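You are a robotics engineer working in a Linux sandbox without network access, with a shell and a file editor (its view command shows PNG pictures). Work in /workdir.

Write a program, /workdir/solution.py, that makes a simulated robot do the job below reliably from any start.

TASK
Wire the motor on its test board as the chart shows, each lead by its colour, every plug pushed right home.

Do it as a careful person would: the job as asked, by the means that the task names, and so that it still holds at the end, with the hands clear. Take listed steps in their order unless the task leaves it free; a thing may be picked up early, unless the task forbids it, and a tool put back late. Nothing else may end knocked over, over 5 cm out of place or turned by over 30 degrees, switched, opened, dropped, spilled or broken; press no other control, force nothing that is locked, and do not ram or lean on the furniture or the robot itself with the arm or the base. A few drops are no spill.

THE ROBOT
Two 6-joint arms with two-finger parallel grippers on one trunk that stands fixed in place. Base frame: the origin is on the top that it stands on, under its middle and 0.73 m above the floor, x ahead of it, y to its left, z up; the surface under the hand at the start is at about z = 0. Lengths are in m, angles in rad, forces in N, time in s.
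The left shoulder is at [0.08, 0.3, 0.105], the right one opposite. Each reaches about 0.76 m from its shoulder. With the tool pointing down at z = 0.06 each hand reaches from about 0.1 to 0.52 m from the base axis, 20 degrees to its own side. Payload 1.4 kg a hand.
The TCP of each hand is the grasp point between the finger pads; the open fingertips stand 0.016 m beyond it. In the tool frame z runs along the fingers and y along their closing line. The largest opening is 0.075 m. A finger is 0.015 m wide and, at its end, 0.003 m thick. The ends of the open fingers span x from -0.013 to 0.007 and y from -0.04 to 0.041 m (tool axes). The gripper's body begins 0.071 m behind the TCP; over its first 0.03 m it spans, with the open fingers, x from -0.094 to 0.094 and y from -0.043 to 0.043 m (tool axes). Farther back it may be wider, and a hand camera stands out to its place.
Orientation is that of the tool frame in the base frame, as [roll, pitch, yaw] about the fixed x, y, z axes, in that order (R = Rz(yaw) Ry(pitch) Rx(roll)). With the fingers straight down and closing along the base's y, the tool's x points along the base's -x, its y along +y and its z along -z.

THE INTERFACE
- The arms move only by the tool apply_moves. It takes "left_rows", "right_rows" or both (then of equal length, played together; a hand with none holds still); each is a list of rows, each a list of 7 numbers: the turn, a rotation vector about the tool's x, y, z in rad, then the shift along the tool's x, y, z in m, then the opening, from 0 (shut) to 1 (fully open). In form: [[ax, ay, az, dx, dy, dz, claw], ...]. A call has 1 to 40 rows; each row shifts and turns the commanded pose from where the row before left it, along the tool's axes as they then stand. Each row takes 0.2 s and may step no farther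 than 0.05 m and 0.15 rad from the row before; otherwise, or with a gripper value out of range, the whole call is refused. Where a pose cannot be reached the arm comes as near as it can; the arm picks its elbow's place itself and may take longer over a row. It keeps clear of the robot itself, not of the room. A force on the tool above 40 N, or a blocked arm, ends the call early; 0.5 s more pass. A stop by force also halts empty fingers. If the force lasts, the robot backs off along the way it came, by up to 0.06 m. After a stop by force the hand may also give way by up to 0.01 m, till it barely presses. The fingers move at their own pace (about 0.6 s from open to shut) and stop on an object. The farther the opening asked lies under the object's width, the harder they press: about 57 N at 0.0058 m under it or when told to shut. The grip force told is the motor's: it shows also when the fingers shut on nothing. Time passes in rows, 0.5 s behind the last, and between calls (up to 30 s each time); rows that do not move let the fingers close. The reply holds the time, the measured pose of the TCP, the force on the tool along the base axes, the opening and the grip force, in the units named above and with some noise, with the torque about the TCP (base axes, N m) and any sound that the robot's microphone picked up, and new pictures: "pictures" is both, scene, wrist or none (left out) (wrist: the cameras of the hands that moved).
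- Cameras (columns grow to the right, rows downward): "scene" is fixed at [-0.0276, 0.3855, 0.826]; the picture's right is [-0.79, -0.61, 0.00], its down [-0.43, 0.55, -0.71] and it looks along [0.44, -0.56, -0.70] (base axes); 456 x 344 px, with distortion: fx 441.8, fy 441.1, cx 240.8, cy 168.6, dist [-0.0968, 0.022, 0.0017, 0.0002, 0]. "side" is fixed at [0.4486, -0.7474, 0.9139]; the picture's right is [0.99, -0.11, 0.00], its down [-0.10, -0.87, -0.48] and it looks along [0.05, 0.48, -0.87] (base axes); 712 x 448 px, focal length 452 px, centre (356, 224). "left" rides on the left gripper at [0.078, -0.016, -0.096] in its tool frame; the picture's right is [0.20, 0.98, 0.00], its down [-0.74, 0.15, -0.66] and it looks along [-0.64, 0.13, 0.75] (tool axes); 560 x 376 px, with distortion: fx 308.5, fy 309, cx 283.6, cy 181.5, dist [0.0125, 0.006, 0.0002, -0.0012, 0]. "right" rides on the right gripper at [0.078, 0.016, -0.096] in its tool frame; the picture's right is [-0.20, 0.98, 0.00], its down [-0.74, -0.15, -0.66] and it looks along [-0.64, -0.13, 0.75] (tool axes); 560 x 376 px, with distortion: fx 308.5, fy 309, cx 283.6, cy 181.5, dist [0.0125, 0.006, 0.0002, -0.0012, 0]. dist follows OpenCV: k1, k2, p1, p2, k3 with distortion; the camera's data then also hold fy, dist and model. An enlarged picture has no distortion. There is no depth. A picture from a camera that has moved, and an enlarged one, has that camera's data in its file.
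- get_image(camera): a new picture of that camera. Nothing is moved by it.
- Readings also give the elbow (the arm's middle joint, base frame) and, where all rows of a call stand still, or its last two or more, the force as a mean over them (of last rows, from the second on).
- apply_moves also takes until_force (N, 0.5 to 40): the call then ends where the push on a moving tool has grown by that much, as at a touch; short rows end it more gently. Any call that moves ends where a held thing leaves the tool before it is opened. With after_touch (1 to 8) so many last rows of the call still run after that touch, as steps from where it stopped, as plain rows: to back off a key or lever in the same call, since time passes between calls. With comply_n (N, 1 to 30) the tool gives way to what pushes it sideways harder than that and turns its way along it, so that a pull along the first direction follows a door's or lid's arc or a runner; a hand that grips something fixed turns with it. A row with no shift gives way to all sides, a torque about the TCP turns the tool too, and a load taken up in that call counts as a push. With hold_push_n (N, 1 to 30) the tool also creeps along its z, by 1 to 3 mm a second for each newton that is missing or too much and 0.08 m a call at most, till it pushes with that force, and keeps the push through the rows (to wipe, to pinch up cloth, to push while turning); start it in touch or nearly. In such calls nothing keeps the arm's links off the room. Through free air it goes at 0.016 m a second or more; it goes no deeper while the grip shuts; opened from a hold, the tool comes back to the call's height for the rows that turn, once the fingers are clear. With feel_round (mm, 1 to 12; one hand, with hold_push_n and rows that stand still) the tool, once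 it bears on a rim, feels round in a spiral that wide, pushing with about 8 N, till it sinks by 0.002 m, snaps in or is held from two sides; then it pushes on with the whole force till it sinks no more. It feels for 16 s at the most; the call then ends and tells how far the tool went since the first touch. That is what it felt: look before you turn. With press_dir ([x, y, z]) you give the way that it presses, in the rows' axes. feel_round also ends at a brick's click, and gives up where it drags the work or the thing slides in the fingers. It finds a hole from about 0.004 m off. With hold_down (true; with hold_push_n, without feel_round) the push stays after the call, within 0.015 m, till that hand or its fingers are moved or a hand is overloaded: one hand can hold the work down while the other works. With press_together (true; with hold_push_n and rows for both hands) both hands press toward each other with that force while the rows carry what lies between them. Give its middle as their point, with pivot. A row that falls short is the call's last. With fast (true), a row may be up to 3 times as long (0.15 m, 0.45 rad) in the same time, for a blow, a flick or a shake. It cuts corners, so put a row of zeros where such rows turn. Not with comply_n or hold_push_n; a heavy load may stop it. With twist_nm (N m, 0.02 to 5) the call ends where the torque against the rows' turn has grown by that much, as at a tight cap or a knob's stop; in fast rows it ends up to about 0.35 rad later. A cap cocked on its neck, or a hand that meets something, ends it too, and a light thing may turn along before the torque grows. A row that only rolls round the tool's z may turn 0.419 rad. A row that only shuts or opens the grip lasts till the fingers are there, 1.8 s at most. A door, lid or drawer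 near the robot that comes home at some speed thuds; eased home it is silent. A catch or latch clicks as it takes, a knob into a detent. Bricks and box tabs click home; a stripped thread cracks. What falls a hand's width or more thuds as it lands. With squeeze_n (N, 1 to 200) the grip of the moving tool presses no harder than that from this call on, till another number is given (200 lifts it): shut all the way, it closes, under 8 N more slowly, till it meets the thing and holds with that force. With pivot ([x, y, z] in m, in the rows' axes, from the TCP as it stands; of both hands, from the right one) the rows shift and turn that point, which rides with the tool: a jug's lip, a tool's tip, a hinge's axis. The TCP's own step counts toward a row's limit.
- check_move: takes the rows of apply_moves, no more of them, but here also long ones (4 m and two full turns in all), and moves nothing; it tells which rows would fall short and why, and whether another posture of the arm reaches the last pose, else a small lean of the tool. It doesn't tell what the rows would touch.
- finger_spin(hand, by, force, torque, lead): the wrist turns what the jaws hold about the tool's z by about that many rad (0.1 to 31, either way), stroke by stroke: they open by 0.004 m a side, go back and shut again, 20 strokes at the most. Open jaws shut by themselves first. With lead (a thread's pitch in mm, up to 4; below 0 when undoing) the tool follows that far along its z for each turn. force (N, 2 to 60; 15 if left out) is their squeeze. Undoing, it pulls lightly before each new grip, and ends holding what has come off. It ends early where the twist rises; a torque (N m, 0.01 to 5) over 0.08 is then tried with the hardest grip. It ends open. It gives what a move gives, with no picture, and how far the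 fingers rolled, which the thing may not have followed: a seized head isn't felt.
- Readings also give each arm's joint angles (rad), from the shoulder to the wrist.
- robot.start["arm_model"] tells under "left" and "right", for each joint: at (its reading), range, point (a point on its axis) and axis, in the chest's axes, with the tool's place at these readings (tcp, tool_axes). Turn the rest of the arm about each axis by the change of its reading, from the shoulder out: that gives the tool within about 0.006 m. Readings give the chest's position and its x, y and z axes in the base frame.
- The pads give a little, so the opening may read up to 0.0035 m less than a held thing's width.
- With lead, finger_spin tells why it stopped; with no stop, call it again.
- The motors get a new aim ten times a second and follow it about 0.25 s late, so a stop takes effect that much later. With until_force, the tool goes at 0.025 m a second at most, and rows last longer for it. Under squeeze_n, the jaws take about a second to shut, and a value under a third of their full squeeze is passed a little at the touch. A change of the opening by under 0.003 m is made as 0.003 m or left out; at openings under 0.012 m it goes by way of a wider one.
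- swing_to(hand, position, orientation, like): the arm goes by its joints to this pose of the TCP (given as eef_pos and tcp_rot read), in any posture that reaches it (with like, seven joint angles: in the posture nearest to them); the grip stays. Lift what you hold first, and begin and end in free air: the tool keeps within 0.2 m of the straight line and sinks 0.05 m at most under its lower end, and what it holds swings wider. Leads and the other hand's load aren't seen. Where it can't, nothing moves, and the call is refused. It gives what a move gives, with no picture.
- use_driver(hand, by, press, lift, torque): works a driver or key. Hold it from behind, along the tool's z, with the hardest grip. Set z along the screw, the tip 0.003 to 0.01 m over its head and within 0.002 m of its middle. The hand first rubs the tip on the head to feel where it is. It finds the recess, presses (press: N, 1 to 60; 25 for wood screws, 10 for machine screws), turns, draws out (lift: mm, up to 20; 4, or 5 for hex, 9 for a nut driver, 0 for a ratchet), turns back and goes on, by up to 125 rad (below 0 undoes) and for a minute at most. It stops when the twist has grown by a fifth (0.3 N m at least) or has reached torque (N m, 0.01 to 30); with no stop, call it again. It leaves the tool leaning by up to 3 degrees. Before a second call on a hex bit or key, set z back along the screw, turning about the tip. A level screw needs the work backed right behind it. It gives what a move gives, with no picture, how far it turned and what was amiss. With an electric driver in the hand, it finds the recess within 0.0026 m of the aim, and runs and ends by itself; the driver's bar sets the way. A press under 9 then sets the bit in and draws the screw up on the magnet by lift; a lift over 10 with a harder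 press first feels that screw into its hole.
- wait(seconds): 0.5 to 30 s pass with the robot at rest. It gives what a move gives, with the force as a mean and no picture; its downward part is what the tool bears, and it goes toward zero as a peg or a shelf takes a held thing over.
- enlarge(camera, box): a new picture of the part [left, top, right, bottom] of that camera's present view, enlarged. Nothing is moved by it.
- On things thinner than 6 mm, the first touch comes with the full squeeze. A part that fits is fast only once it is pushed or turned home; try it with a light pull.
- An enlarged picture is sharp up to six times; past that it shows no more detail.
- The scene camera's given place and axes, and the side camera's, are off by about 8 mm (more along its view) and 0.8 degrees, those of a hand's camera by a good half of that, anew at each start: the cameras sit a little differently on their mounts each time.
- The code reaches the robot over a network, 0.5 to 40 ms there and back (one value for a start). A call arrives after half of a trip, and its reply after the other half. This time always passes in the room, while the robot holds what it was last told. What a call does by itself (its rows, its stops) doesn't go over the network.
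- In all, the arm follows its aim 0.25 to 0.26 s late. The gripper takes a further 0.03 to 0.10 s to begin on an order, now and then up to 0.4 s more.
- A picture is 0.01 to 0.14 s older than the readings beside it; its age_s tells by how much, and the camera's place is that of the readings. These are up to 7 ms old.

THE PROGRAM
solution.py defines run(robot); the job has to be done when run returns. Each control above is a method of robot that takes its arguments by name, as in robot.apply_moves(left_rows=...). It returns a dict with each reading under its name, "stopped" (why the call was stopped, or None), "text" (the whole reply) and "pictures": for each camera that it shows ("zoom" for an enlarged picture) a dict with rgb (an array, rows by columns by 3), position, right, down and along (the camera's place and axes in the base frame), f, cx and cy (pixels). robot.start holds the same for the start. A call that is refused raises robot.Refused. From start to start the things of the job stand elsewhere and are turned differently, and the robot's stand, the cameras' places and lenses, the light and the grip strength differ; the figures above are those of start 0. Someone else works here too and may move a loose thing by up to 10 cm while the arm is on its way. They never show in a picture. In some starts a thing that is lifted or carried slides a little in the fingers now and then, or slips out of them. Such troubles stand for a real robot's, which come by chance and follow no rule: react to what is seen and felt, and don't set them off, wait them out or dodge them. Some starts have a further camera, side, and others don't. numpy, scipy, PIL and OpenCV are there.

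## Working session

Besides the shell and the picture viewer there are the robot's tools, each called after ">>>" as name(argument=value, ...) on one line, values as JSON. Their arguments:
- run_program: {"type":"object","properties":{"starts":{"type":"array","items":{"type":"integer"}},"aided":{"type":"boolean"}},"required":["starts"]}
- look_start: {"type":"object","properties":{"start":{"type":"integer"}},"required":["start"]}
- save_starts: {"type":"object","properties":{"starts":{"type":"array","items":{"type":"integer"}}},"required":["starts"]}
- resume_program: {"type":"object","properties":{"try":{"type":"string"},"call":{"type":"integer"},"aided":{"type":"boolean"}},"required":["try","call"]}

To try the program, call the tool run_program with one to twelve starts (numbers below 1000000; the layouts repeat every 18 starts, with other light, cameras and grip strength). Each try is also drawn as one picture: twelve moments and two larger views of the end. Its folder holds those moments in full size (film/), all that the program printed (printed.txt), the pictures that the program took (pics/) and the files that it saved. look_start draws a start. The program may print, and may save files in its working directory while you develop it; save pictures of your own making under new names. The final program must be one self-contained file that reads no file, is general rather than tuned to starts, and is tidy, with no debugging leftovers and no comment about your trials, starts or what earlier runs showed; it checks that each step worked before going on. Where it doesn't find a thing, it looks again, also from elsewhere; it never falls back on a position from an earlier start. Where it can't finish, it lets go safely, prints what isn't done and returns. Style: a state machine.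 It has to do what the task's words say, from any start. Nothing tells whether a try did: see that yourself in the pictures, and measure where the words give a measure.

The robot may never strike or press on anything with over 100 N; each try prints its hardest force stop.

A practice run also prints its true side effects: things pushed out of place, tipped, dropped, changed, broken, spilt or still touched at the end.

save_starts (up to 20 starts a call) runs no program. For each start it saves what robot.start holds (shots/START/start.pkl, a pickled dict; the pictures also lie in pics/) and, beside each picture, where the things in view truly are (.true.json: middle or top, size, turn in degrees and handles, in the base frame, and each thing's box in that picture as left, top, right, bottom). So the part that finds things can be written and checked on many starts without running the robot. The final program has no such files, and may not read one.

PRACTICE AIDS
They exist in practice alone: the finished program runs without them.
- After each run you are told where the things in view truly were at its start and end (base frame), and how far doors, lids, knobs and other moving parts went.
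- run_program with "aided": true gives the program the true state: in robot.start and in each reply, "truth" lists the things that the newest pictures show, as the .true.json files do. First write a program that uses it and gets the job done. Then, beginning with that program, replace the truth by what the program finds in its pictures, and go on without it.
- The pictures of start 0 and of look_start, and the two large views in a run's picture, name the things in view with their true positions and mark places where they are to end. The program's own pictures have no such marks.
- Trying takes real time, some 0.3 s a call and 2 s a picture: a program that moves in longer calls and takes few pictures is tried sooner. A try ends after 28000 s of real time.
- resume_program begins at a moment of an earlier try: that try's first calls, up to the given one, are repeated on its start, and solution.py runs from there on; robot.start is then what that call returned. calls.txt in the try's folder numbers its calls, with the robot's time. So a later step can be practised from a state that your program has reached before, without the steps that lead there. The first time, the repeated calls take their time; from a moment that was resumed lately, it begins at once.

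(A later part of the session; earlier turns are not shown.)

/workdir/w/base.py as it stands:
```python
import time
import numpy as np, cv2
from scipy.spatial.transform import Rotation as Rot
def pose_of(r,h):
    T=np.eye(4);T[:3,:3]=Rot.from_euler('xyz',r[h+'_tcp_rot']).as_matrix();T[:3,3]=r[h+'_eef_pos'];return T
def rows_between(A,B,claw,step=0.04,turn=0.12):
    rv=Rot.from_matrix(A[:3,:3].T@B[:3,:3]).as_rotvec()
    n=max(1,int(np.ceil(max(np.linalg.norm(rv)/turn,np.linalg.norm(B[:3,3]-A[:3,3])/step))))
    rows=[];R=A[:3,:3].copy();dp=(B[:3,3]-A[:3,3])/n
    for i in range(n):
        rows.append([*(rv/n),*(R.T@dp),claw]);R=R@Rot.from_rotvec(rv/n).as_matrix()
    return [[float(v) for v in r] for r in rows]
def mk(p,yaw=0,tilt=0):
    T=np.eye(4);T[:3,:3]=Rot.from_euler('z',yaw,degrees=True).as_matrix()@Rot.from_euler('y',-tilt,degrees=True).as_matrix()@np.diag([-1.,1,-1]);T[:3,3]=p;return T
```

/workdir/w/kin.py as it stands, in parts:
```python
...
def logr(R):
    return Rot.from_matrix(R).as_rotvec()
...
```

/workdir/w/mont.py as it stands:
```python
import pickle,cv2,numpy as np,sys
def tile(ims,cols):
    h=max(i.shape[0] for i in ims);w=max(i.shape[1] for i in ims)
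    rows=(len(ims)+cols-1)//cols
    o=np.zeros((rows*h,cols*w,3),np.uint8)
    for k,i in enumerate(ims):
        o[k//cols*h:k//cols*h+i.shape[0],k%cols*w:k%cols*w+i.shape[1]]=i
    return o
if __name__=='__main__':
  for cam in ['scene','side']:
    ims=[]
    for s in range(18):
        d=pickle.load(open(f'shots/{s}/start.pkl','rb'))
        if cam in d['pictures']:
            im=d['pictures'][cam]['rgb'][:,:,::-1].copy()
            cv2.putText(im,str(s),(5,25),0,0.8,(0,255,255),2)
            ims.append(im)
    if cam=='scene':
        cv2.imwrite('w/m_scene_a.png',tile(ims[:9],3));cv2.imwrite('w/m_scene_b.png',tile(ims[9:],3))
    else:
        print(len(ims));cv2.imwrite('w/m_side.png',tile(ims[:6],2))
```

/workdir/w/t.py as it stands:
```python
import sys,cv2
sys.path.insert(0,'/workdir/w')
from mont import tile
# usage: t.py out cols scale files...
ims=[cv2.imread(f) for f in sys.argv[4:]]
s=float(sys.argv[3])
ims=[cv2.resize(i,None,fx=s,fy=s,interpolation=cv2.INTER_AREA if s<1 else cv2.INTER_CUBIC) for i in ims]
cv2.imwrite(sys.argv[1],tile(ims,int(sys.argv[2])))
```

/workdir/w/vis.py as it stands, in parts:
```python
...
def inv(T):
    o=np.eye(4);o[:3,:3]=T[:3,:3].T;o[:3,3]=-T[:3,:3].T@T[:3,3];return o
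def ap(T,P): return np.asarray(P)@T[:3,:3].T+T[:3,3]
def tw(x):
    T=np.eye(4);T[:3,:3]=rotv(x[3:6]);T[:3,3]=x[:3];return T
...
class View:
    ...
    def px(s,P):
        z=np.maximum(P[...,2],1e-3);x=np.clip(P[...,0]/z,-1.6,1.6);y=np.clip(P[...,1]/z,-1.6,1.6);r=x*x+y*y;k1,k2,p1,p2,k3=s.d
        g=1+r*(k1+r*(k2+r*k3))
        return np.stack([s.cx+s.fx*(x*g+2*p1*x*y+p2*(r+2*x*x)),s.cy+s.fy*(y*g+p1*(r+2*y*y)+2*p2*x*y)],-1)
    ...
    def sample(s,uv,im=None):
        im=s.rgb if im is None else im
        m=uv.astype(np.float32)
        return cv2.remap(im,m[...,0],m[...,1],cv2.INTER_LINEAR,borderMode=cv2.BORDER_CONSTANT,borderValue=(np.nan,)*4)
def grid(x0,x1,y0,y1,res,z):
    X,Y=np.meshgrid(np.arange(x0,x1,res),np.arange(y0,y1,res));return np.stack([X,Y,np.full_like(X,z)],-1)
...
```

View /workdir/w/a.png

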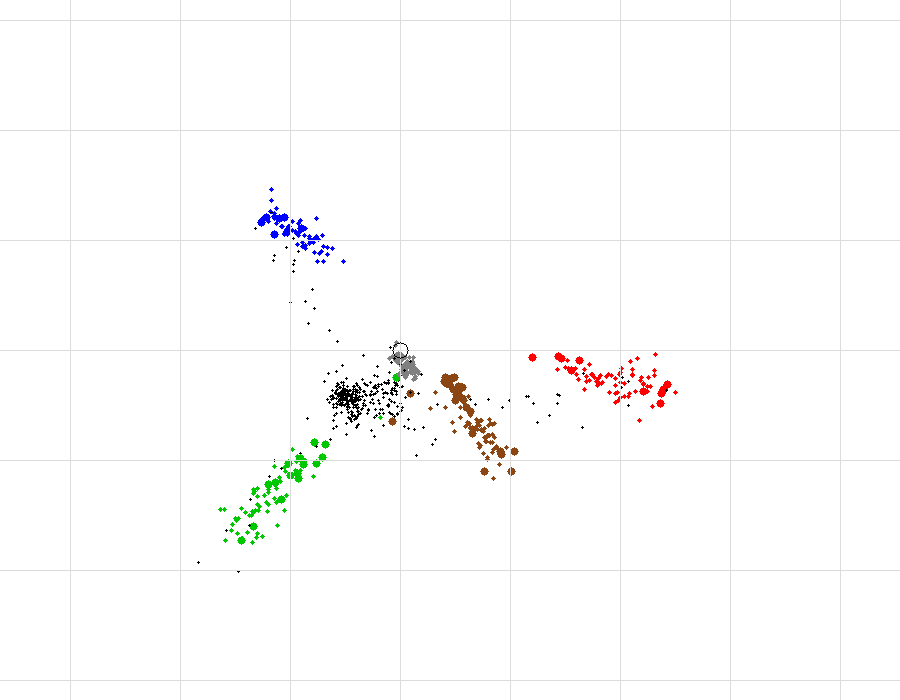

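View /workdir/w/b.png

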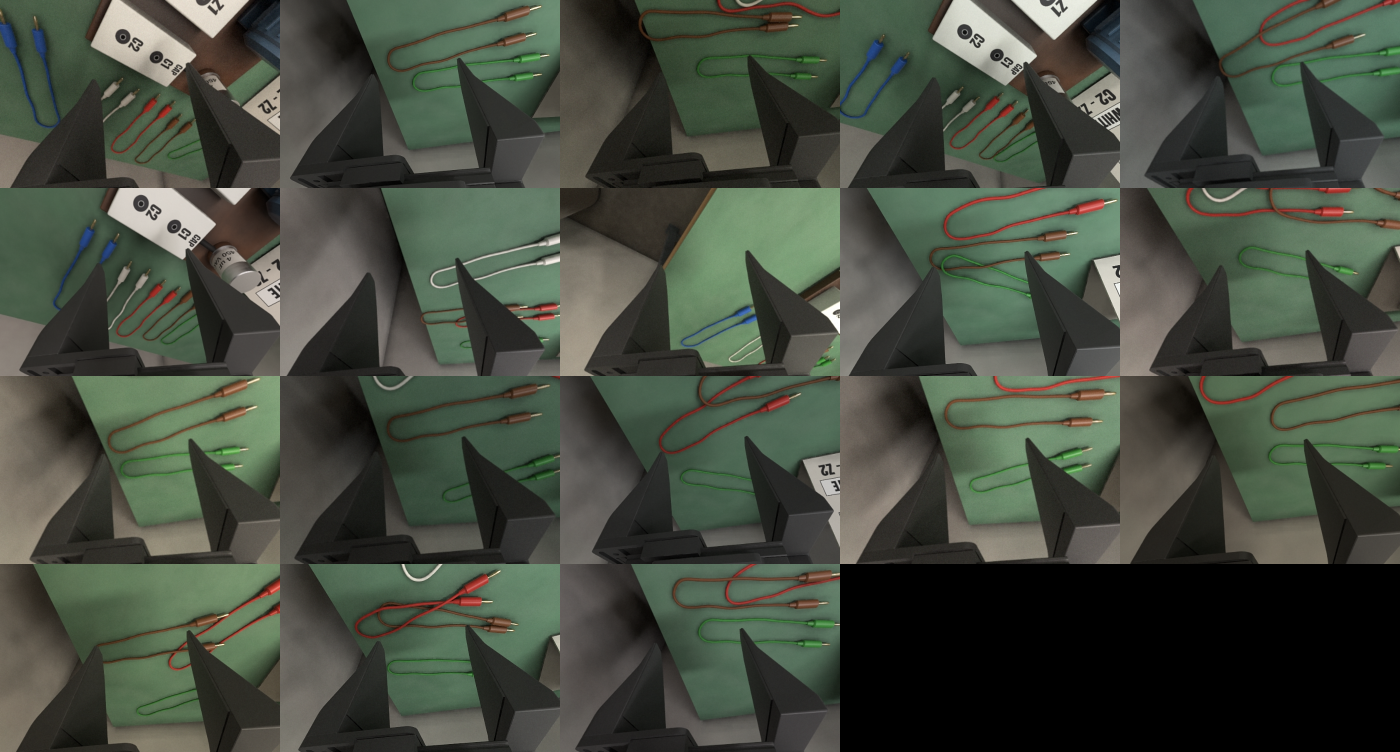

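```bash
cd /workdir; cat >> w/vis.py <<'E'
def ramp(x,a,b): return np.clip((x-a)/(b-a),0,1)
def likeness(rgb,colour):
    c=np.log(np.nan_to_num(rgb)+4);a=c[...,0]-c[...,1]-.02;b=c[...,2]-c[...,1]+.06
    m=np.hypot(a,b);h=np.degrees(np.arctan2(b,a));v=np.nan_to_num(rgb).max(-1)
    def hue(h0,w0,w1): return ramp(np.abs((h-h0+180)%360-180),w1,w0)
    if colour=='red':return hue(-3,14,24)*ramp(m,.35,.6)
    if colour=='brown':return hue(-38,16,26)*ramp(m,.12,.24)*ramp(m,1.1,.9)
    if colour=='blue':return hue(128,16,28)*ramp(m,.3,.5)
    if colour=='green':return hue(-138,16,28)*ramp(m,.36,.54)
    if colour=='white':return ramp(m,.2,.1)*ramp(v,55,85)
    if colour=='gold':return hue(-70,22,40)*ramp(m,.08,.18)*ramp(v,45,90)
def lying(v,WC,colour,z=0.006,res=0.001,far=0.35):
    c=WC[:3,3];G=grid(c[0]-far,c[0]+far,c[1]-far,c[1]+far,res,z)
    P=ap(inv(WC),G);im=v.sample(v.px(P));im[P[...,2]<.03]=np.nan
    M=likeness(im,colour).astype('f4');Au=likeness(im,'gold').astype('f4')
    D=cv2.distanceTransform((cv2.GaussianBlur(M,(0,0),1)>.5).astype('u1'),cv2.DIST_L2,3)
    iy,ix=np.nonzero((D>=3.5)&(D<16))
    if not len(iy):return []
    if len(iy)>6000:k=np.linspace(0,len(iy)-1,6000).astype(int);iy,ix=iy[k],ix[k]
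    def pts(s,t):return np.array([(a,b) for a in s for b in t],'f4')
    parts=[(M,pts([-12,-8,-4,0,4,8,12],[-4,0,4]),1),(M,pts([-18,-21,-25,-29],[0]),.4),(Au,pts([20,23,26],[0]),.5),
           (M,pts([18,20],[-4.5,4.5]),-.6),(M,pts([-20,-24],[-5.5,5.5]),-.4),(M,pts([-10,-3,4,11],[-8.5,8.5]),-.6)]
    ang=np.radians(np.arange(0,360,5));S=np.zeros((len(iy),len(ang)),'f4')
    for j,a in enumerate(ang):
        ca,sa=np.float32(np.cos(a)),np.float32(np.sin(a))
        for I,p,w in parts:
            S[:,j]+=w*cv2.remap(I,ix[:,None].astype('f4')+p[:,0]*ca-p[:,1]*sa,iy[:,None].astype('f4')+p[:,0]*sa+p[:,1]*ca,cv2.INTER_LINEAR).mean(1)
    out=[];s=S.max(1)
    for i in np.argsort(-s):
        if s[i]<.8 or len(out)>=4:break
        p=G[iy[i],ix[i]];a=ang[S[i].argmax()];d=np.array([np.cos(a),np.sin(a),0])
        if all(abs((p-q)@e)>.028 or abs(np.cross(p-q,e)[2])>.009 for q,e,_ in out):out.append((p,d,float(s[i])))
    return out
E
cat > w/mk.sh <<'E'
#!/bin/bash
# concat libs + experiment into solution.py
cd /workdir; cat w/base.py w/kin.py w/vis.py w/ex.py "$1" | grep -v "^from kin\|^from vis\|^from base" > solution.py
E
chmod +x w/mk.sh
cat > w/ex.py <<'E'
import pickle
np.set_printoptions(precision=4,suppress=True,linewidth=170)
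class X:
    def __init__(s,robot):
        s.robot=robot;s.r=robot.start;s.log=[];s.C={h:pose_of(s.r,h) for h in('left','right')};s.claw={h:(1 if s.r[h+'_finger_gap']>.07 else 0) for h in s.C};s.f=open('log.txt','w')
    def p(s,*a): print(*a,file=s.f,flush=True)
    def note(s,h,tag):
        r=s.r;T=pose_of(r,h);s.p(tag,r['t'],T[:3,3],'err',np.round((T[:3,3]-s.C[h][:3,3])*1000,1),np.round(np.degrees(logr(T[:3,:3]@s.C[h][:3,:3].T)),1),'F',r[h+'_contact_force'],'gap',r[h+'_finger_gap'],r[h+'_gripper_force'],r['stopped'],[l for l in r['text'].split('\n') if not l.startswith(('left_','right_','chest','t:','left joints','right joints','truth'))])
    def go(s,h,T,claw=None,step=.04,turn=.12,still=2,tag='go',**k):
        claw=s.claw[h] if claw is None else claw;s.claw[h]=claw
        rows=rows_between(s.C[h],T,claw,step,turn)+[[0,0,0,0,0,0,claw]]*still;s.C[h]=T.copy()
        s.r=s.robot.apply_moves(**{h+'_rows':rows},**k);s.note(h,tag);s.log.append(s.r)
        if s.r['stopped']:s.C[h]=pose_of(s.r,h)
        return s.r
    def move(s,h,d,**k):
        T=s.C[h].copy();T[:3,3]+=d;return s.go(h,T,**k)
    def turn(s,h,deg,**k):
        return s.go(h,s.C[h]@tw([0,0,0,0,np.radians(deg),0]),**k)
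    def zoom(s,cam,pt,half,p):
        v=np.array(pt)-p['position'];z=v@p['along']
        u,w=p['cx']+p['f']*(v@p['right'])/z,p['cy']+p['f']*(v@p['down'])/z;h=p['f']*half/z
        H,W=p['rgb'].shape[:2];a=H/W;u=np.clip(u,h,W-h);w=np.clip(w,h*a,H-h*a)
        q=s.robot.enlarge(camera=cam,box=[int(u-h),int(w-h*a),int(u+h),int(w+h*a)]);s.log.append(q);return q
    def save(s): pickle.dump(s.log,open('log.pkl','wb'))
    def pick(s,colour,near,yaw,tilt,along=0,depth=0.0,squeeze=200,h='right'):
        p=np.array([*near,0.]);R=mk(p,yaw,tilt)
        for z in(.06,.02):
            T=R.copy();T[:3,3]=p+[0,0,z]-0.016*R[:3,2]
            r=s.go(h,T,claw=.45,pictures='wrist');v=View(r['pictures'][h])
            c=lying(v,v.T,colour);s.p(c)
            q,d,_=min(c,key=lambda c:np.linalg.norm(c[0]-p));p=q+along*d-(pose_of(r,h)[:3,3]-T[:3,3]);p[2]=0
        T[:3,3]=p+[0,0,.012]-0.016*R[:3,2]+(0.006-depth)*R[:3,2]*[1,1,0]/-R[2,2]
        s.go(h,T,pictures='wrist')
        s.move(h,[0,0,-.025],until_force=5,still=0,tag='touch',step=.002)
        s.move(h,[0,0,.0],claw=0,squeeze_n=squeeze,still=6,pictures='wrist')
E
cat > w/e1.py <<'E'
def run(robot):
    x=X(robot);P=robot.start['pictures']
    x.go('left',mk([0.3,0.45,0.14],30,10))
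    x.go('right',mk([0.262,-0.1,0.1],90,0))
    x.pick('white',[.262,-.102],90,0)
    x.zoom('side',[.262,-.102,.03],.12,P['side'])
    x.move('right',[0,0,.08],pictures='wrist')
    x.zoom('side',[.262,-.12,.06],.2,P['side'])
    x.move('right',[0,0,.08],pictures='wrist')
    x.zoom('side',[.262,-.12,.1],.2,P['side'])
    x.save()
E
w/mk.sh w/e1.py
cat > w/last.sh <<'E'
#!/bin/bash
# last.sh cols scale [n]
cd /workdir; D=$(ls -d runs/* | tail -1); echo $D; cut -c1-250 $D/log.txt; tail -n 5 $D/printed.txt | cut -c1-300; rm -f w/a.png; python3 w/t.py w/a.png $1 $2 $(ls $D/pics/*.png | grep -v /000_ | tail -${3:-100})
E
chmod +x w/last.sh
```

```text
(no output)
```

>>> run_program(starts=[13])

```text
start 13: the program ran to its end; ended at 18 s after 12 calls; force stops 0; side effects: tb white lead b is still touched; picture: runs/005_start13/film.png
truly, at the start (base frame, m): brown lead middle [0.406, -0.268, 0.002]; brown plug middle [0.396, -0.154, 0.006], turned 2.0 degrees; brown plug middle [0.432, -0.157, 0.006], turned -2.0 degrees; blue lead middle [0.194, -0.201, 0.003]; blue plug middle [0.134, -0.103, 0.006], turned 23.0 degrees; blue plug middle [0.167, -0.09, 0.006], turned 21.0 degrees; green lead middle [0.532, -0.261, 0.002]; green plug middle [0.486, -0.156, 0.006], turned 21.0 degrees; green plug middle [0.52, -0.147, 0.006], turned 17.0 degrees; red lead middle [0.359, -0.196, 0.002]; red plug middle [0.343, -0.082, 0.006], turned 62.0 degrees; red plug middle [0.379, -0.083, 0.006], turned 173.0 degrees; white lead middle [0.239, -0.214, 0.003]; white plug middle [0.227, -0.1, 0.006], turned 1.0 degrees; white plug middle [0.262, -0.102, 0.006], turned -3.0 degrees; motor test board middle [0.292, 0.136, 0.048], turned -90.0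 degrees
truly, at the end (base frame, m): brown lead middle [0.406, -0.268, 0.002]; brown plug middle [0.396, -0.154, 0.006], turned 2.0 degrees; brown plug middle [0.432, -0.157, 0.006], turned -2.0 degrees; blue lead middle [0.223, -0.183, 0.011]; blue plug middle [0.135, -0.111, 0.006], turned -140.0 degrees; blue plug middle [0.16, -0.089, 0.006], turned -140.0 degrees; green lead middle [0.532, -0.261, 0.002]; green plug middle [0.486, -0.156, 0.006], turned 21.0 degrees; green plug middle [0.52, -0.147, 0.006], turned 17.0 degrees; red lead middle [0.359, -0.196, 0.002]; red plug middle [0.343, -0.082, 0.006], turned 62.0 degrees; red plug middle [0.379, -0.083, 0.006], turned 173.0 degrees; white lead middle [0.269, -0.184, 0.063]; white plug middle [0.213, -0.078, 0.006], turned -166.0 degrees; white plug middle [0.262, -0.096, 0.161], turned -3.0 degrees; motor test board middle [0.292, 0.136, 0.048], turned -90.0 degrees
```

```bash
cd /workdir; w/last.sh 3 0.7
```

```text
runs/005_start13
go 2.1 [0.2984 0.4519 0.14  ] err [-1.6  1.9  0. ] [-0.1  1.1  0.5] F [1.2, 0.5, 1.6] gap 0.075 0.1 None []
go 5.8 [ 0.2612 -0.0995  0.0976] err [-0.8  0.5 -2.4] [-0.2  1.1 -0.9] F [1.3, 0.5, 1.4] gap 0.075 0.0 None []
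go 6.9 [ 0.2612 -0.1008  0.0763] err [-0.8  1.2  0.3] [ 0.1  0.9 -0.4] F [0.3, 1.1, 0.7] gap 0.0336 0.1 None []
[(array([ 0.2557, -0.0986,  0.006 ]), array([0.1736, 0.9848, 0.    ]), 1.852651596069336), (array([ 0.2197, -0.0926,  0.006 ]), array([0.0872, 0.9962, 0.    ]), 1.810868263244629), (array([ 0.4777, -0.0526,  0.006 ]), array([-0., -1.,  0.]), 0.965644
go 8.9 [ 0.2574 -0.0976  0.0409] err [0.9 2.2 4.9] [0.9 0.2 0.3] F [0.6, 0.0, 0.0] gap 0.0336 0.0 None []
[(array([ 0.2178, -0.0939,  0.006 ]), array([0.0872, 0.9962, 0.    ]), 1.8778414726257324), (array([ 0.2538, -0.0979,  0.006 ]), array([0.0872, 0.9962, 0.    ]), 1.8496493101119995), (array([0.5848, 0.1581, 0.006 ]), array([-0.0872,  0.9962,  0.    ]
go 10.4 [ 0.2539 -0.0971  0.0328] err [1.  3.  4.8] [1.1 0.1 0.4] F [-0.1, 0.3, 0.2] gap 0.0336 0.1 None []
touch 13.6 [ 0.2534 -0.0975  0.0179] err [ 0.5  2.6 14.9] [1.  0.2 0.4] F [0.2, -0.5, 2.1] gap 0.0336 0.1 stopped in row 13 (right hand): the force on the tool changed by as much as was asked; the commanded pose now lies on the row's line, as far alo
go 15.7 [ 0.2531 -0.0979  0.018 ] err [-0.3 -0.4  0.1] [-0.1 -0.  -0.1] F [0.0, -1.1, 0.0] gap 0.0105 58.0 None []
go 17.1 [ 0.2536 -0.0962  0.091 ] err [ 0.2  1.3 -6.9] [-1.   0.7 -0.2] F [-0.2, -0.4, -0.9] gap 0.0105 58.1 None []
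go 18.4 [ 0.2552 -0.0947  0.1738] err [ 1.8  2.8 -4.1] [-0.1 -0.  -0.2] F [0.1, -0.1, -1.2] gap 0.0105 57.9 None []
```

View /workdir/w/a.png

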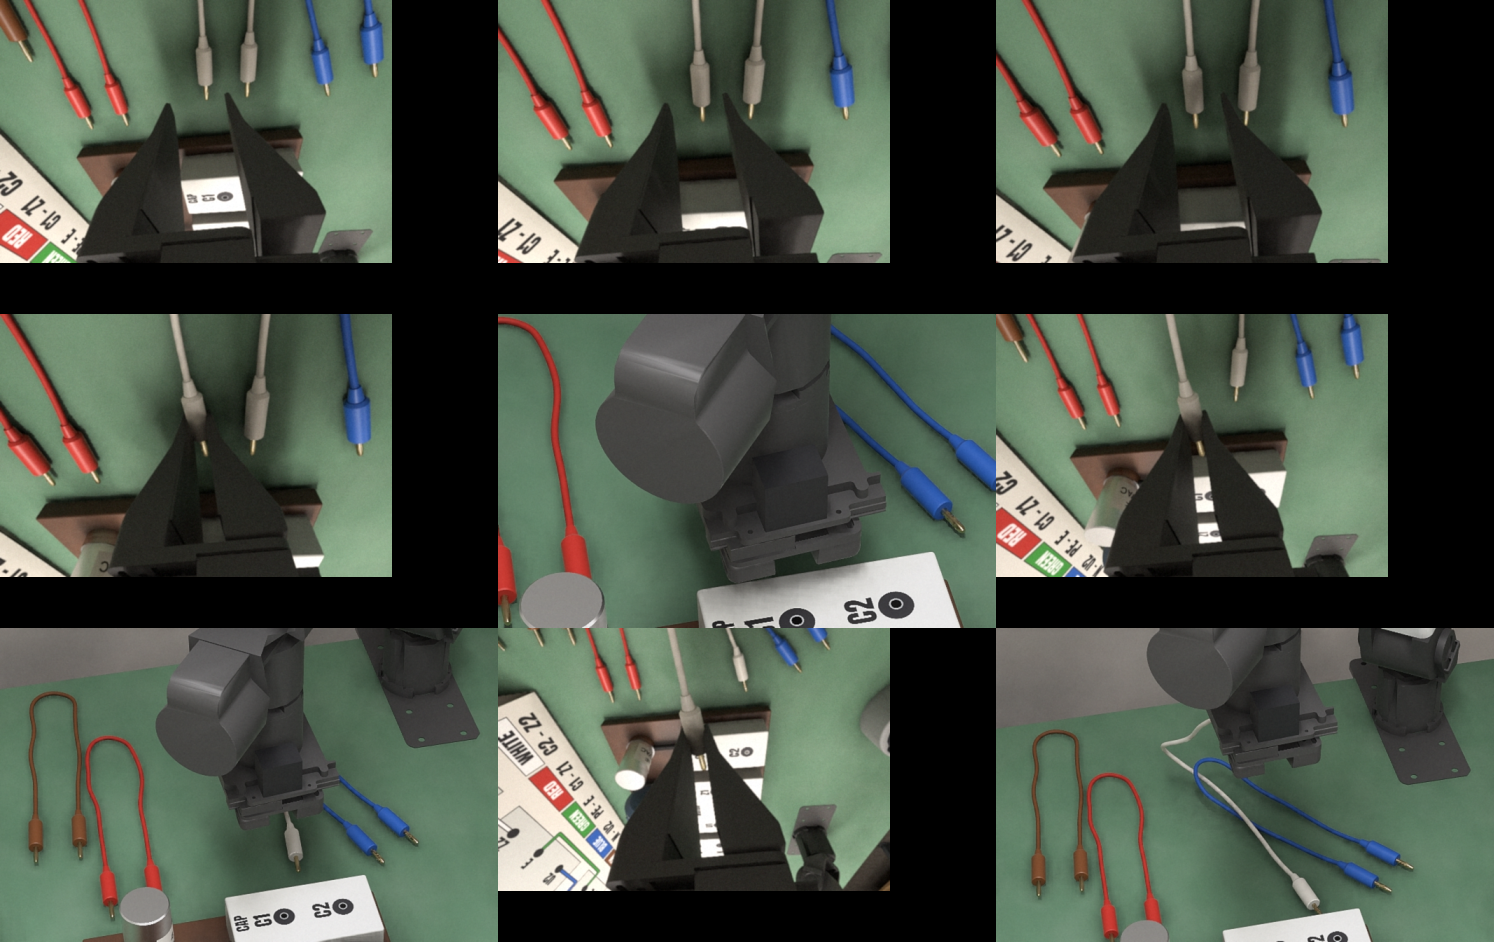

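```bash
cd /workdir; cat > w/e1.py <<'E'
def run(robot):
    x=X(robot);P=robot.start['pictures']
    x.go('left',mk([0.3,0.45,0.14],30,10))
    x.go('right',mk([0.43,-0.157,0.1],-90,-36))
    x.pick('brown',[.432,-.157],-90,-36,along=-.004)
    x.zoom('side',[.432,-.157,.03],.12,P['side'])
    x.move('right',[0,0,.12],pictures='wrist')
    x.go('right',mk([0.33,-0.08,0.16],-20,20))
    x.go('right',mk([0.26,0.05,0.16],40,54),pictures='wrist')
    x.zoom('side',[.26,.05,.14],.3,P['side'])
    x.go('right',mk([0.257,0.084,0.11],40,54),pictures='both')
    x.zoom('side',[.26,.05,.1],.3,P['side'])
    x.save()
E
w/mk.sh w/e1.py
```

```text
(no output)
```

>>> run_program(starts=[13])

```text
start 13: the program ran to its end; ended at 24 s after 14 calls; force stops 0; side effects: tb brown lead b is still touched; picture: runs/006_start13/film.png
truly, at the start (base frame, m): brown lead middle [0.406, -0.268, 0.002]; brown plug middle [0.396, -0.154, 0.006], turned 2.0 degrees; brown plug middle [0.432, -0.157, 0.006], turned -2.0 degrees; blue lead middle [0.194, -0.201, 0.003]; blue plug middle [0.134, -0.103, 0.006], turned 23.0 degrees; blue plug middle [0.167, -0.09, 0.006], turned 21.0 degrees; green lead middle [0.532, -0.261, 0.002]; green plug middle [0.486, -0.156, 0.006], turned 21.0 degrees; green plug middle [0.52, -0.147, 0.006], turned 17.0 degrees; red lead middle [0.359, -0.196, 0.002]; red plug middle [0.343, -0.082, 0.006], turned 62.0 degrees; red plug middle [0.379, -0.083, 0.006], turned 173.0 degrees; white lead middle [0.239, -0.214, 0.003]; white plug middle [0.227, -0.1, 0.006], turned 1.0 degrees; white plug middle [0.262, -0.102, 0.006], turned -3.0 degrees; motor test board middle [0.292, 0.136, 0.048], turned -90.0 degrees
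truly, at the end (base frame, m): brown lead middle [0.366, 0.052, 0.071]; brown plug middle [0.39, -0.101, 0.007], turned -8.0 degrees; brown plug middle [0.271, 0.084, 0.084], turned -152.0 degrees; blue lead middle [0.194, -0.201, 0.003]; blue plug middle [0.134, -0.103, 0.006], turned 23.0 degrees; blue plug middle [0.167, -0.09, 0.006], turned 21.0 degrees; green lead middle [0.532, -0.261, 0.002]; green plug middle [0.486, -0.156, 0.006], turned 21.0 degrees; green plug middle [0.52, -0.147, 0.006], turned 17.0 degrees; red lead middle [0.359, -0.196, 0.002]; red plug middle [0.343, -0.082, 0.006], turned 13.0 degrees; red plug middle [0.379, -0.083, 0.006], turned 178.0 degrees; white lead middle [0.239, -0.214, 0.003]; white plug middle [0.227, -0.1, 0.006], turned 1.0 degrees; white plug middle [0.262, -0.102, 0.006], turned -3.0 degrees; motor test board middle [0.292, 0.136, 0.048], turned -90.0 degrees
```

```bash
cd /workdir; w/last.sh 3 0.8 9
```

```text
runs/006_start13
go 1.9 [0.2982 0.4521 0.1399] err [-1.8  2.1 -0.1] [0.  0.9 0.7] F [1.4, 0.6, 1.7] gap 0.075 0.1 None []
go 5.7 [ 0.431  -0.1609  0.091 ] err [ 1.  -3.9 -9. ] [-1.1  0.8  0.8] F [1.9, -1.2, 0.2] gap 0.075 0.1 None []
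go 6.8 [ 0.4339 -0.1669  0.0782] err [ 1.9 -0.5  5.3] [-1.1 -0.6 -0.1] F [0.2, 0.5, 0.8] gap 0.0336 0.0 None []
[(array([ 0.4337, -0.1643,  0.006 ]), array([0.1736, 0.9848, 0.    ]), 1.8792678117752075)]
go 8.4 [ 0.4319 -0.176   0.0375] err [0.8 1.1 4.6] [-1.  -0.5 -0.1] F [0.3, 0.3, 0.0] gap 0.0336 0.0 None []
[(array([ 0.4359, -0.1616,  0.006 ]), array([0.1736, 0.9848, 0.    ]), 1.8747317790985107), (array([ 0.3989, -0.1556,  0.006 ]), array([0.1736, 0.9848, 0.    ]), 1.603666067123413)]
go 9.8 [ 0.436  -0.1734  0.0292] err [ 1.6 -1.7  4.3] [-1.  -1.1  0.2] F [-0.4, 0.3, 0.2] gap 0.0336 0.1 None []
touch 12.5 [ 0.4383 -0.1731  0.0223] err [ 3.9 -1.4 22.4] [-0.3 -1.6  0.1] F [0.2, 0.2, 1.1] gap 0.0336 0.1 stopped in row 11 (right hand): the force on the tool changed by as much as was asked; the commanded pose now lies on the row's line, as far a
go 14.6 [ 0.4382 -0.1733  0.0223] err [-0.1 -0.2  0. ] [-0.   0.1  0. ] F [0.3, -0.6, 0.0] gap 0.0105 58.0 None []
go 16.2 [ 0.4373 -0.1709  0.134 ] err [-1.   2.2 -8.3] [0.1 0.4 0.3] F [-0.2, -0.4, -1.3] gap 0.0105 57.7 None []
go 19.8 [ 0.3297 -0.0753  0.15  ] err [ -0.3   4.7 -10. ] [-0.   1.6 -0.5] F [-0.8, 1.0, -0.7] gap 0.0105 58.2 None []
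go 22.7 [0.2613 0.0477 0.1511] err [ 1.3 -2.3 -8.9] [-1.5  0.9 -1. ] F [0.4, 1.1, 0.9] gap 0.0105 57.6 None []
go 24.0 [0.2555 0.083  0.1091] err [-1.5 -1.  -0.9] [-0.8  0.6  0.7] F [-0.1, -1.1, 0.6] gap 0.0105 58.3 None []
```

View /workdir/w/a.png

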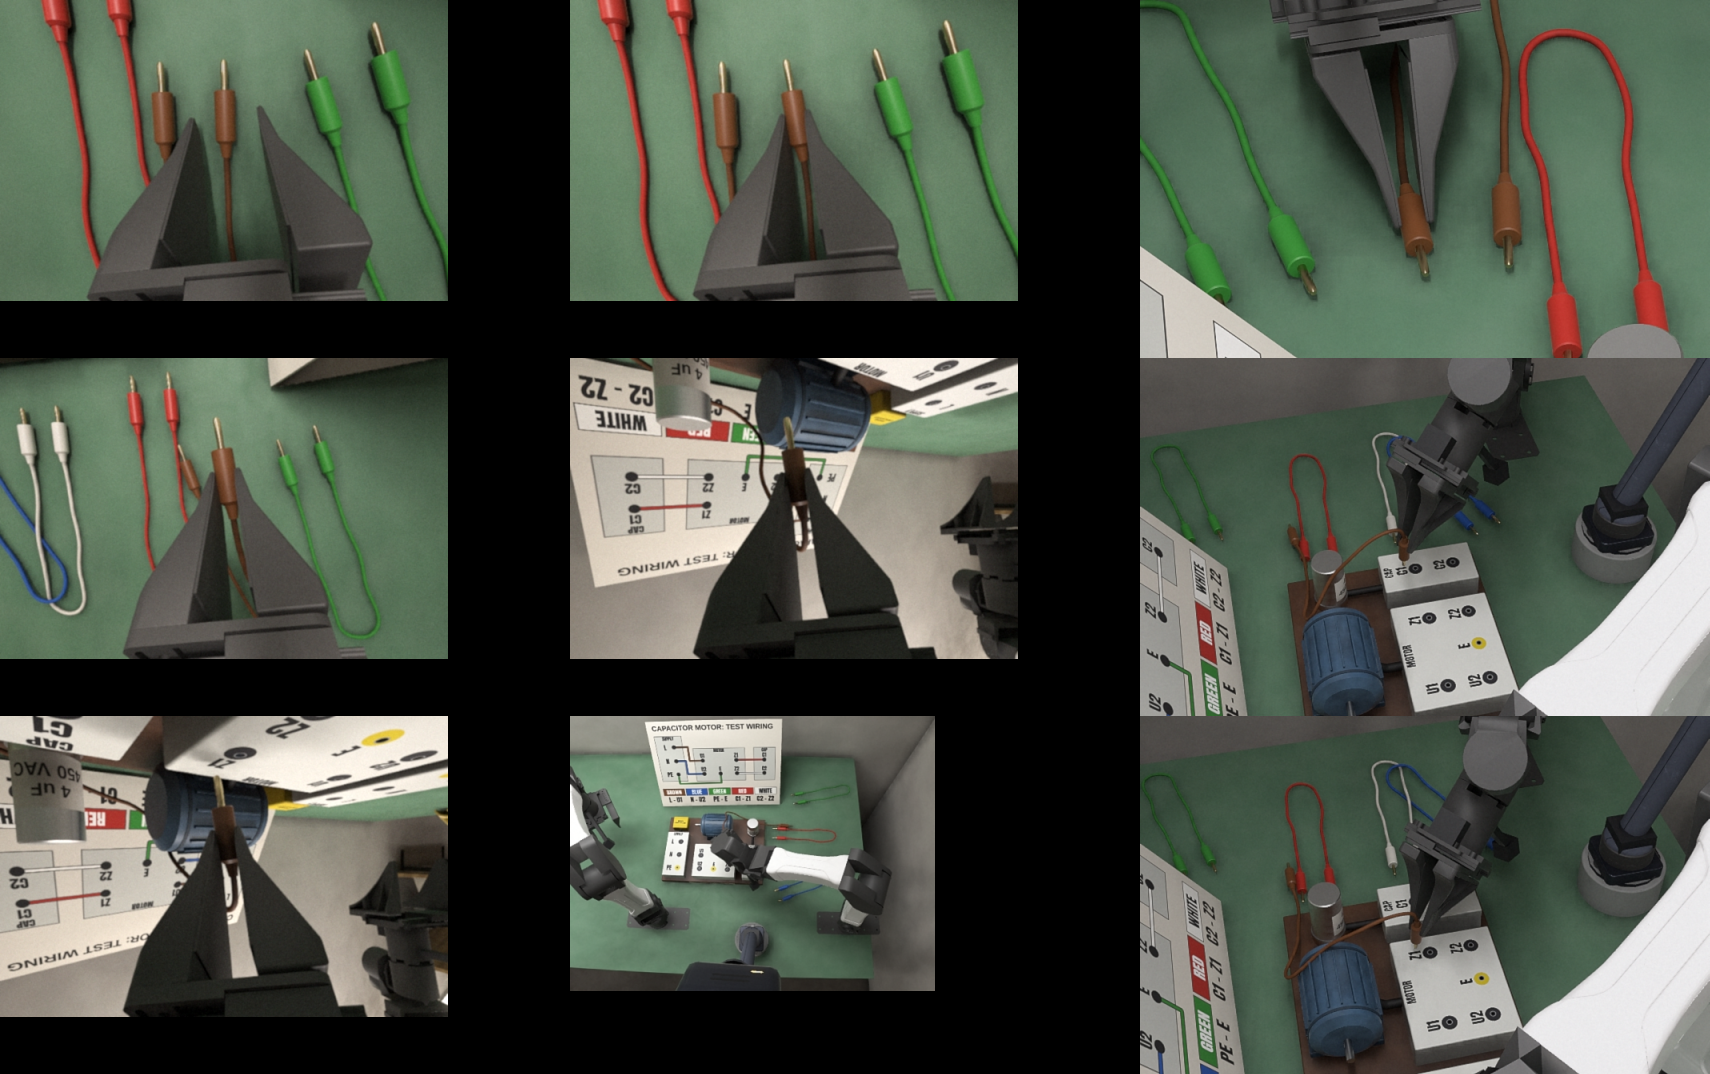

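```bash
cd /workdir; cat > w/e1.py <<'E'
def run(robot):
    x=X(robot);P=robot.get_image(camera='side')['pictures']
    def plug():
        q=x.zoom('side',[.257,.084,.06],.06,P['side'])
        t=max([t for t in q['truth'] if t['name']=='brown plug'],key=lambda t:t['centre'][2]);x.p(t);return np.array(t['centre'])
    for i in range(4):
        c=plug();x.move('right',np.array([.257,.084,.079])-c,step=.01,still=3)
    plug()
    x.move('right',[0,0,0],pictures='wrist')
    for i in range(12):
        x.move('right',[0,0,-.004],step=.002,still=3)
        if i%3==2:plug()
    x.move('right',[0,0,0],pictures='wrist')
    x.save()
E
w/mk.sh w/e1.py
```

```text
(no output)
```

>>> resume_program(try="006_start13", call=14, aided=true)

```text
start 13: the program ran to its end; ended at 53 s after 28 calls; force stops 0; side effects: tb brown lead b is still touched; picture: runs/007_start13/film.png
truly, at the start (base frame, m): brown lead middle [0.406, -0.268, 0.002]; brown plug middle [0.396, -0.154, 0.006], turned 2.0 degrees; brown plug middle [0.432, -0.157, 0.006], turned -2.0 degrees; blue lead middle [0.194, -0.201, 0.003]; blue plug middle [0.134, -0.103, 0.006], turned 23.0 degrees; blue plug middle [0.167, -0.09, 0.006], turned 21.0 degrees; green lead middle [0.532, -0.261, 0.002]; green plug middle [0.486, -0.156, 0.006], turned 21.0 degrees; green plug middle [0.52, -0.147, 0.006], turned 17.0 degrees; red lead middle [0.359, -0.196, 0.002]; red plug middle [0.343, -0.082, 0.006], turned 62.0 degrees; red plug middle [0.379, -0.083, 0.006], turned 173.0 degrees; white lead middle [0.239, -0.214, 0.003]; white plug middle [0.227, -0.1, 0.006], turned 1.0 degrees; white plug middle [0.262, -0.102, 0.006], turned -3.0 degrees; motor test board middle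 [0.292, 0.136, 0.048], turned -90.0 degrees
truly, at the end (base frame, m): brown lead middle [0.363, 0.061, 0.071]; brown plug middle [0.391, -0.09, 0.008], turned -8.0 degrees; brown plug middle [0.259, 0.09, 0.073], turned -155.0 degrees; blue lead middle [0.194, -0.201, 0.003]; blue plug middle [0.134, -0.103, 0.006], turned 23.0 degrees; green lead middle [0.532, -0.261, 0.002]; green plug middle [0.486, -0.156, 0.006], turned 21.0 degrees; green plug middle [0.52, -0.147, 0.006], turned 17.0 degrees; red lead middle [0.359, -0.196, 0.002]; red plug middle [0.343, -0.082, 0.006], turned 13.0 degrees; red plug middle [0.379, -0.083, 0.006], turned 178.0 degrees; white lead middle [0.239, -0.214, 0.003]; white plug middle [0.262, -0.102, 0.006], turned -3.0 degrees; motor test board middle [0.292, 0.136, 0.048], turned -90.0 degrees; wiring chart middle [0.563, 0.134, 0.133], turned -88.0 degrees
```

```bash
cd /workdir; w/last.sh 3 0.7 7
```

```text
runs/007_start13
{'name': 'brown plug', 'centre': [0.271, 0.084, 0.084], 'size': [0.012, 0.012, 0.055], 'yaw': -152.0, 'tilt': 8, 'foot_top_z': [0.056, 0.113]}
go 25.7 [0.2426 0.0841 0.1028] err [ 1.1  1.  -1.3] [-0.2  0.   0. ] F [0.9, 0.2, 1.6] gap 0.0105 57.9 None []
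{'name': 'brown plug', 'centre': [0.259, 0.085, 0.078], 'size': [0.012, 0.012, 0.055], 'yaw': -152.0, 'tilt': 8, 'foot_top_z': [0.049, 0.106]}
go 27.1 [0.2421 0.0842 0.1029] err [ 2.6  2.1 -2.2] [-0.1 -0.2 -0.1] F [0.7, 1.3, 0.9] gap 0.0105 57.8 None []
{'name': 'brown plug', 'centre': [0.259, 0.085, 0.078], 'size': [0.012, 0.012, 0.055], 'yaw': -152.0, 'tilt': 8, 'foot_top_z': [0.049, 0.106]}
go 28.4 [0.2412 0.0843 0.1029] err [ 3.7  3.2 -3.2] [-0.1 -0.4 -0.4] F [1.0, 1.0, 0.8] gap 0.0105 58.2 None []
{'name': 'brown plug', 'centre': [0.258, 0.085, 0.078], 'size': [0.012, 0.012, 0.055], 'yaw': -152.0, 'tilt': 8, 'foot_top_z': [0.049, 0.106]}
go 29.8 [0.2402 0.0843 0.103 ] err [ 3.7  4.2 -4.1] [-0.  -0.3 -0.4] F [0.6, 1.2, -0.7] gap 0.0105 58.7 None []
{'name': 'brown plug', 'centre': [0.257, 0.085, 0.078], 'size': [0.012, 0.012, 0.055], 'yaw': -152.0, 'tilt': 8, 'foot_top_z': [0.049, 0.106]}
go 30.9 [0.2401 0.0843 0.103 ] err [ 3.6  4.2 -4.1] [-0.  -0.3 -0.4] F [1.2, 1.5, 0.4] gap 0.0105 58.6 None []
go 32.7 [0.2396 0.0837 0.103 ] err [ 3.1  3.6 -0.1] [ 0.1 -0.4 -0.4] F [0.0, 1.4, 1.5] gap 0.0105 57.6 None []
go 34.4 [0.2396 0.0836 0.1026] err [3.1 3.5 3.5] [ 0.5 -0.7 -0.4] F [-0.2, 0.0, 2.8] gap 0.0105 58.3 None []
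go 36.1 [0.2399 0.0852 0.1014] err [3.4 5.1 6.3] [ 1.3 -0.9 -0.5] F [-0.7, 0.4, 1.3] gap 0.0105 57.8 None []
{'name': 'brown plug', 'centre': [0.257, 0.086, 0.077], 'size': [0.012, 0.012, 0.055], 'yaw': -152.0, 'tilt': 7, 'foot_top_z': [0.049, 0.105]}
go 37.9 [0.2395 0.0853 0.0993] err [3.  5.2 8.2] [ 1.8 -0.8 -0.6] F [0.2, 0.9, 0.3] gap 0.0105 58.3 None []
go 39.6 [0.2398 0.0855 0.0988] err [ 3.3  5.4 11.7] [ 2.  -0.9 -0.5] F [-0.9, -1.0, 2.7] gap 0.0105 58.2 None []
go 41.3 [0.2401 0.0852 0.0978] err [ 3.6  5.1 14.7] [ 2.1 -1.2 -0.8] F [-2.0, -2.3, 7.1] gap 0.0105 57.4 None []
{'name': 'brown plug', 'centre': [0.256, 0.087, 0.074], 'size': [0.012, 0.012, 0.055], 'yaw': -152.0, 'tilt': 6, 'foot_top_z': [0.046, 0.102]}
go 43.1 [0.2401 0.0855 0.0974] err [ 3.6  5.4 18.3] [ 2.3 -1.6 -1.1] F [-4.0, -3.0, 7.4] gap 0.0105 58.2 None []
go 44.8 [0.2411 0.0862 0.0967] err [ 4.6  6.1 21.6] [ 2.9 -1.9 -1.2] F [-3.3, -3.7, 7.6] gap 0.0105 57.5 None []
go 46.5 [0.2419 0.0867 0.0963] err [ 5.4  6.6 25.2] [ 3.5 -2.3 -1.5] F [-4.0, -4.6, 9.2] gap 0.0105 58.4 None []
{'name': 'brown plug', 'centre': [0.257, 0.088, 0.074], 'size': [0.012, 0.012, 0.055], 'yaw': -154.0, 'tilt': 8, 'foot_top_z': [0.045, 0.102]}
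go 48.3 [0.2422 0.0869 0.096 ] err [ 5.7  6.8 28.9] [ 3.7 -2.4 -1.5] F [-3.1, -4.1, 9.2] gap 0.0105 57.9 None []
go 50.0 [0.2428 0.0878 0.0956] err [ 6.3  7.7 32.5] [ 4.4 -2.8 -1.8] F [-4.1, -5.1, 9.9] gap 0.0105 58.2 None []
go 51.8 [0.2443 0.0894 0.0949] err [ 7.8  9.3 35.8] [ 4.9 -3.3 -1.9] F [-4.4, -5.2, 10.3] gap 0.0105 58.3 None []
{'name': 'brown plug', 'centre': [0.259, 0.089, 0.073], 'size': [0.012, 0.012, 0.055], 'yaw': -155.0, 'tilt': 13, 'foot_top_z': [0.045, 0.102]}
go 52.9 [0.2443 0.0894 0.0949] err [ 7.8  9.3 35.8] [ 4.9 -3.3 -1.9] F [-4.5, -5.4, 9.9] gap 0.0105 58.3 None []
```

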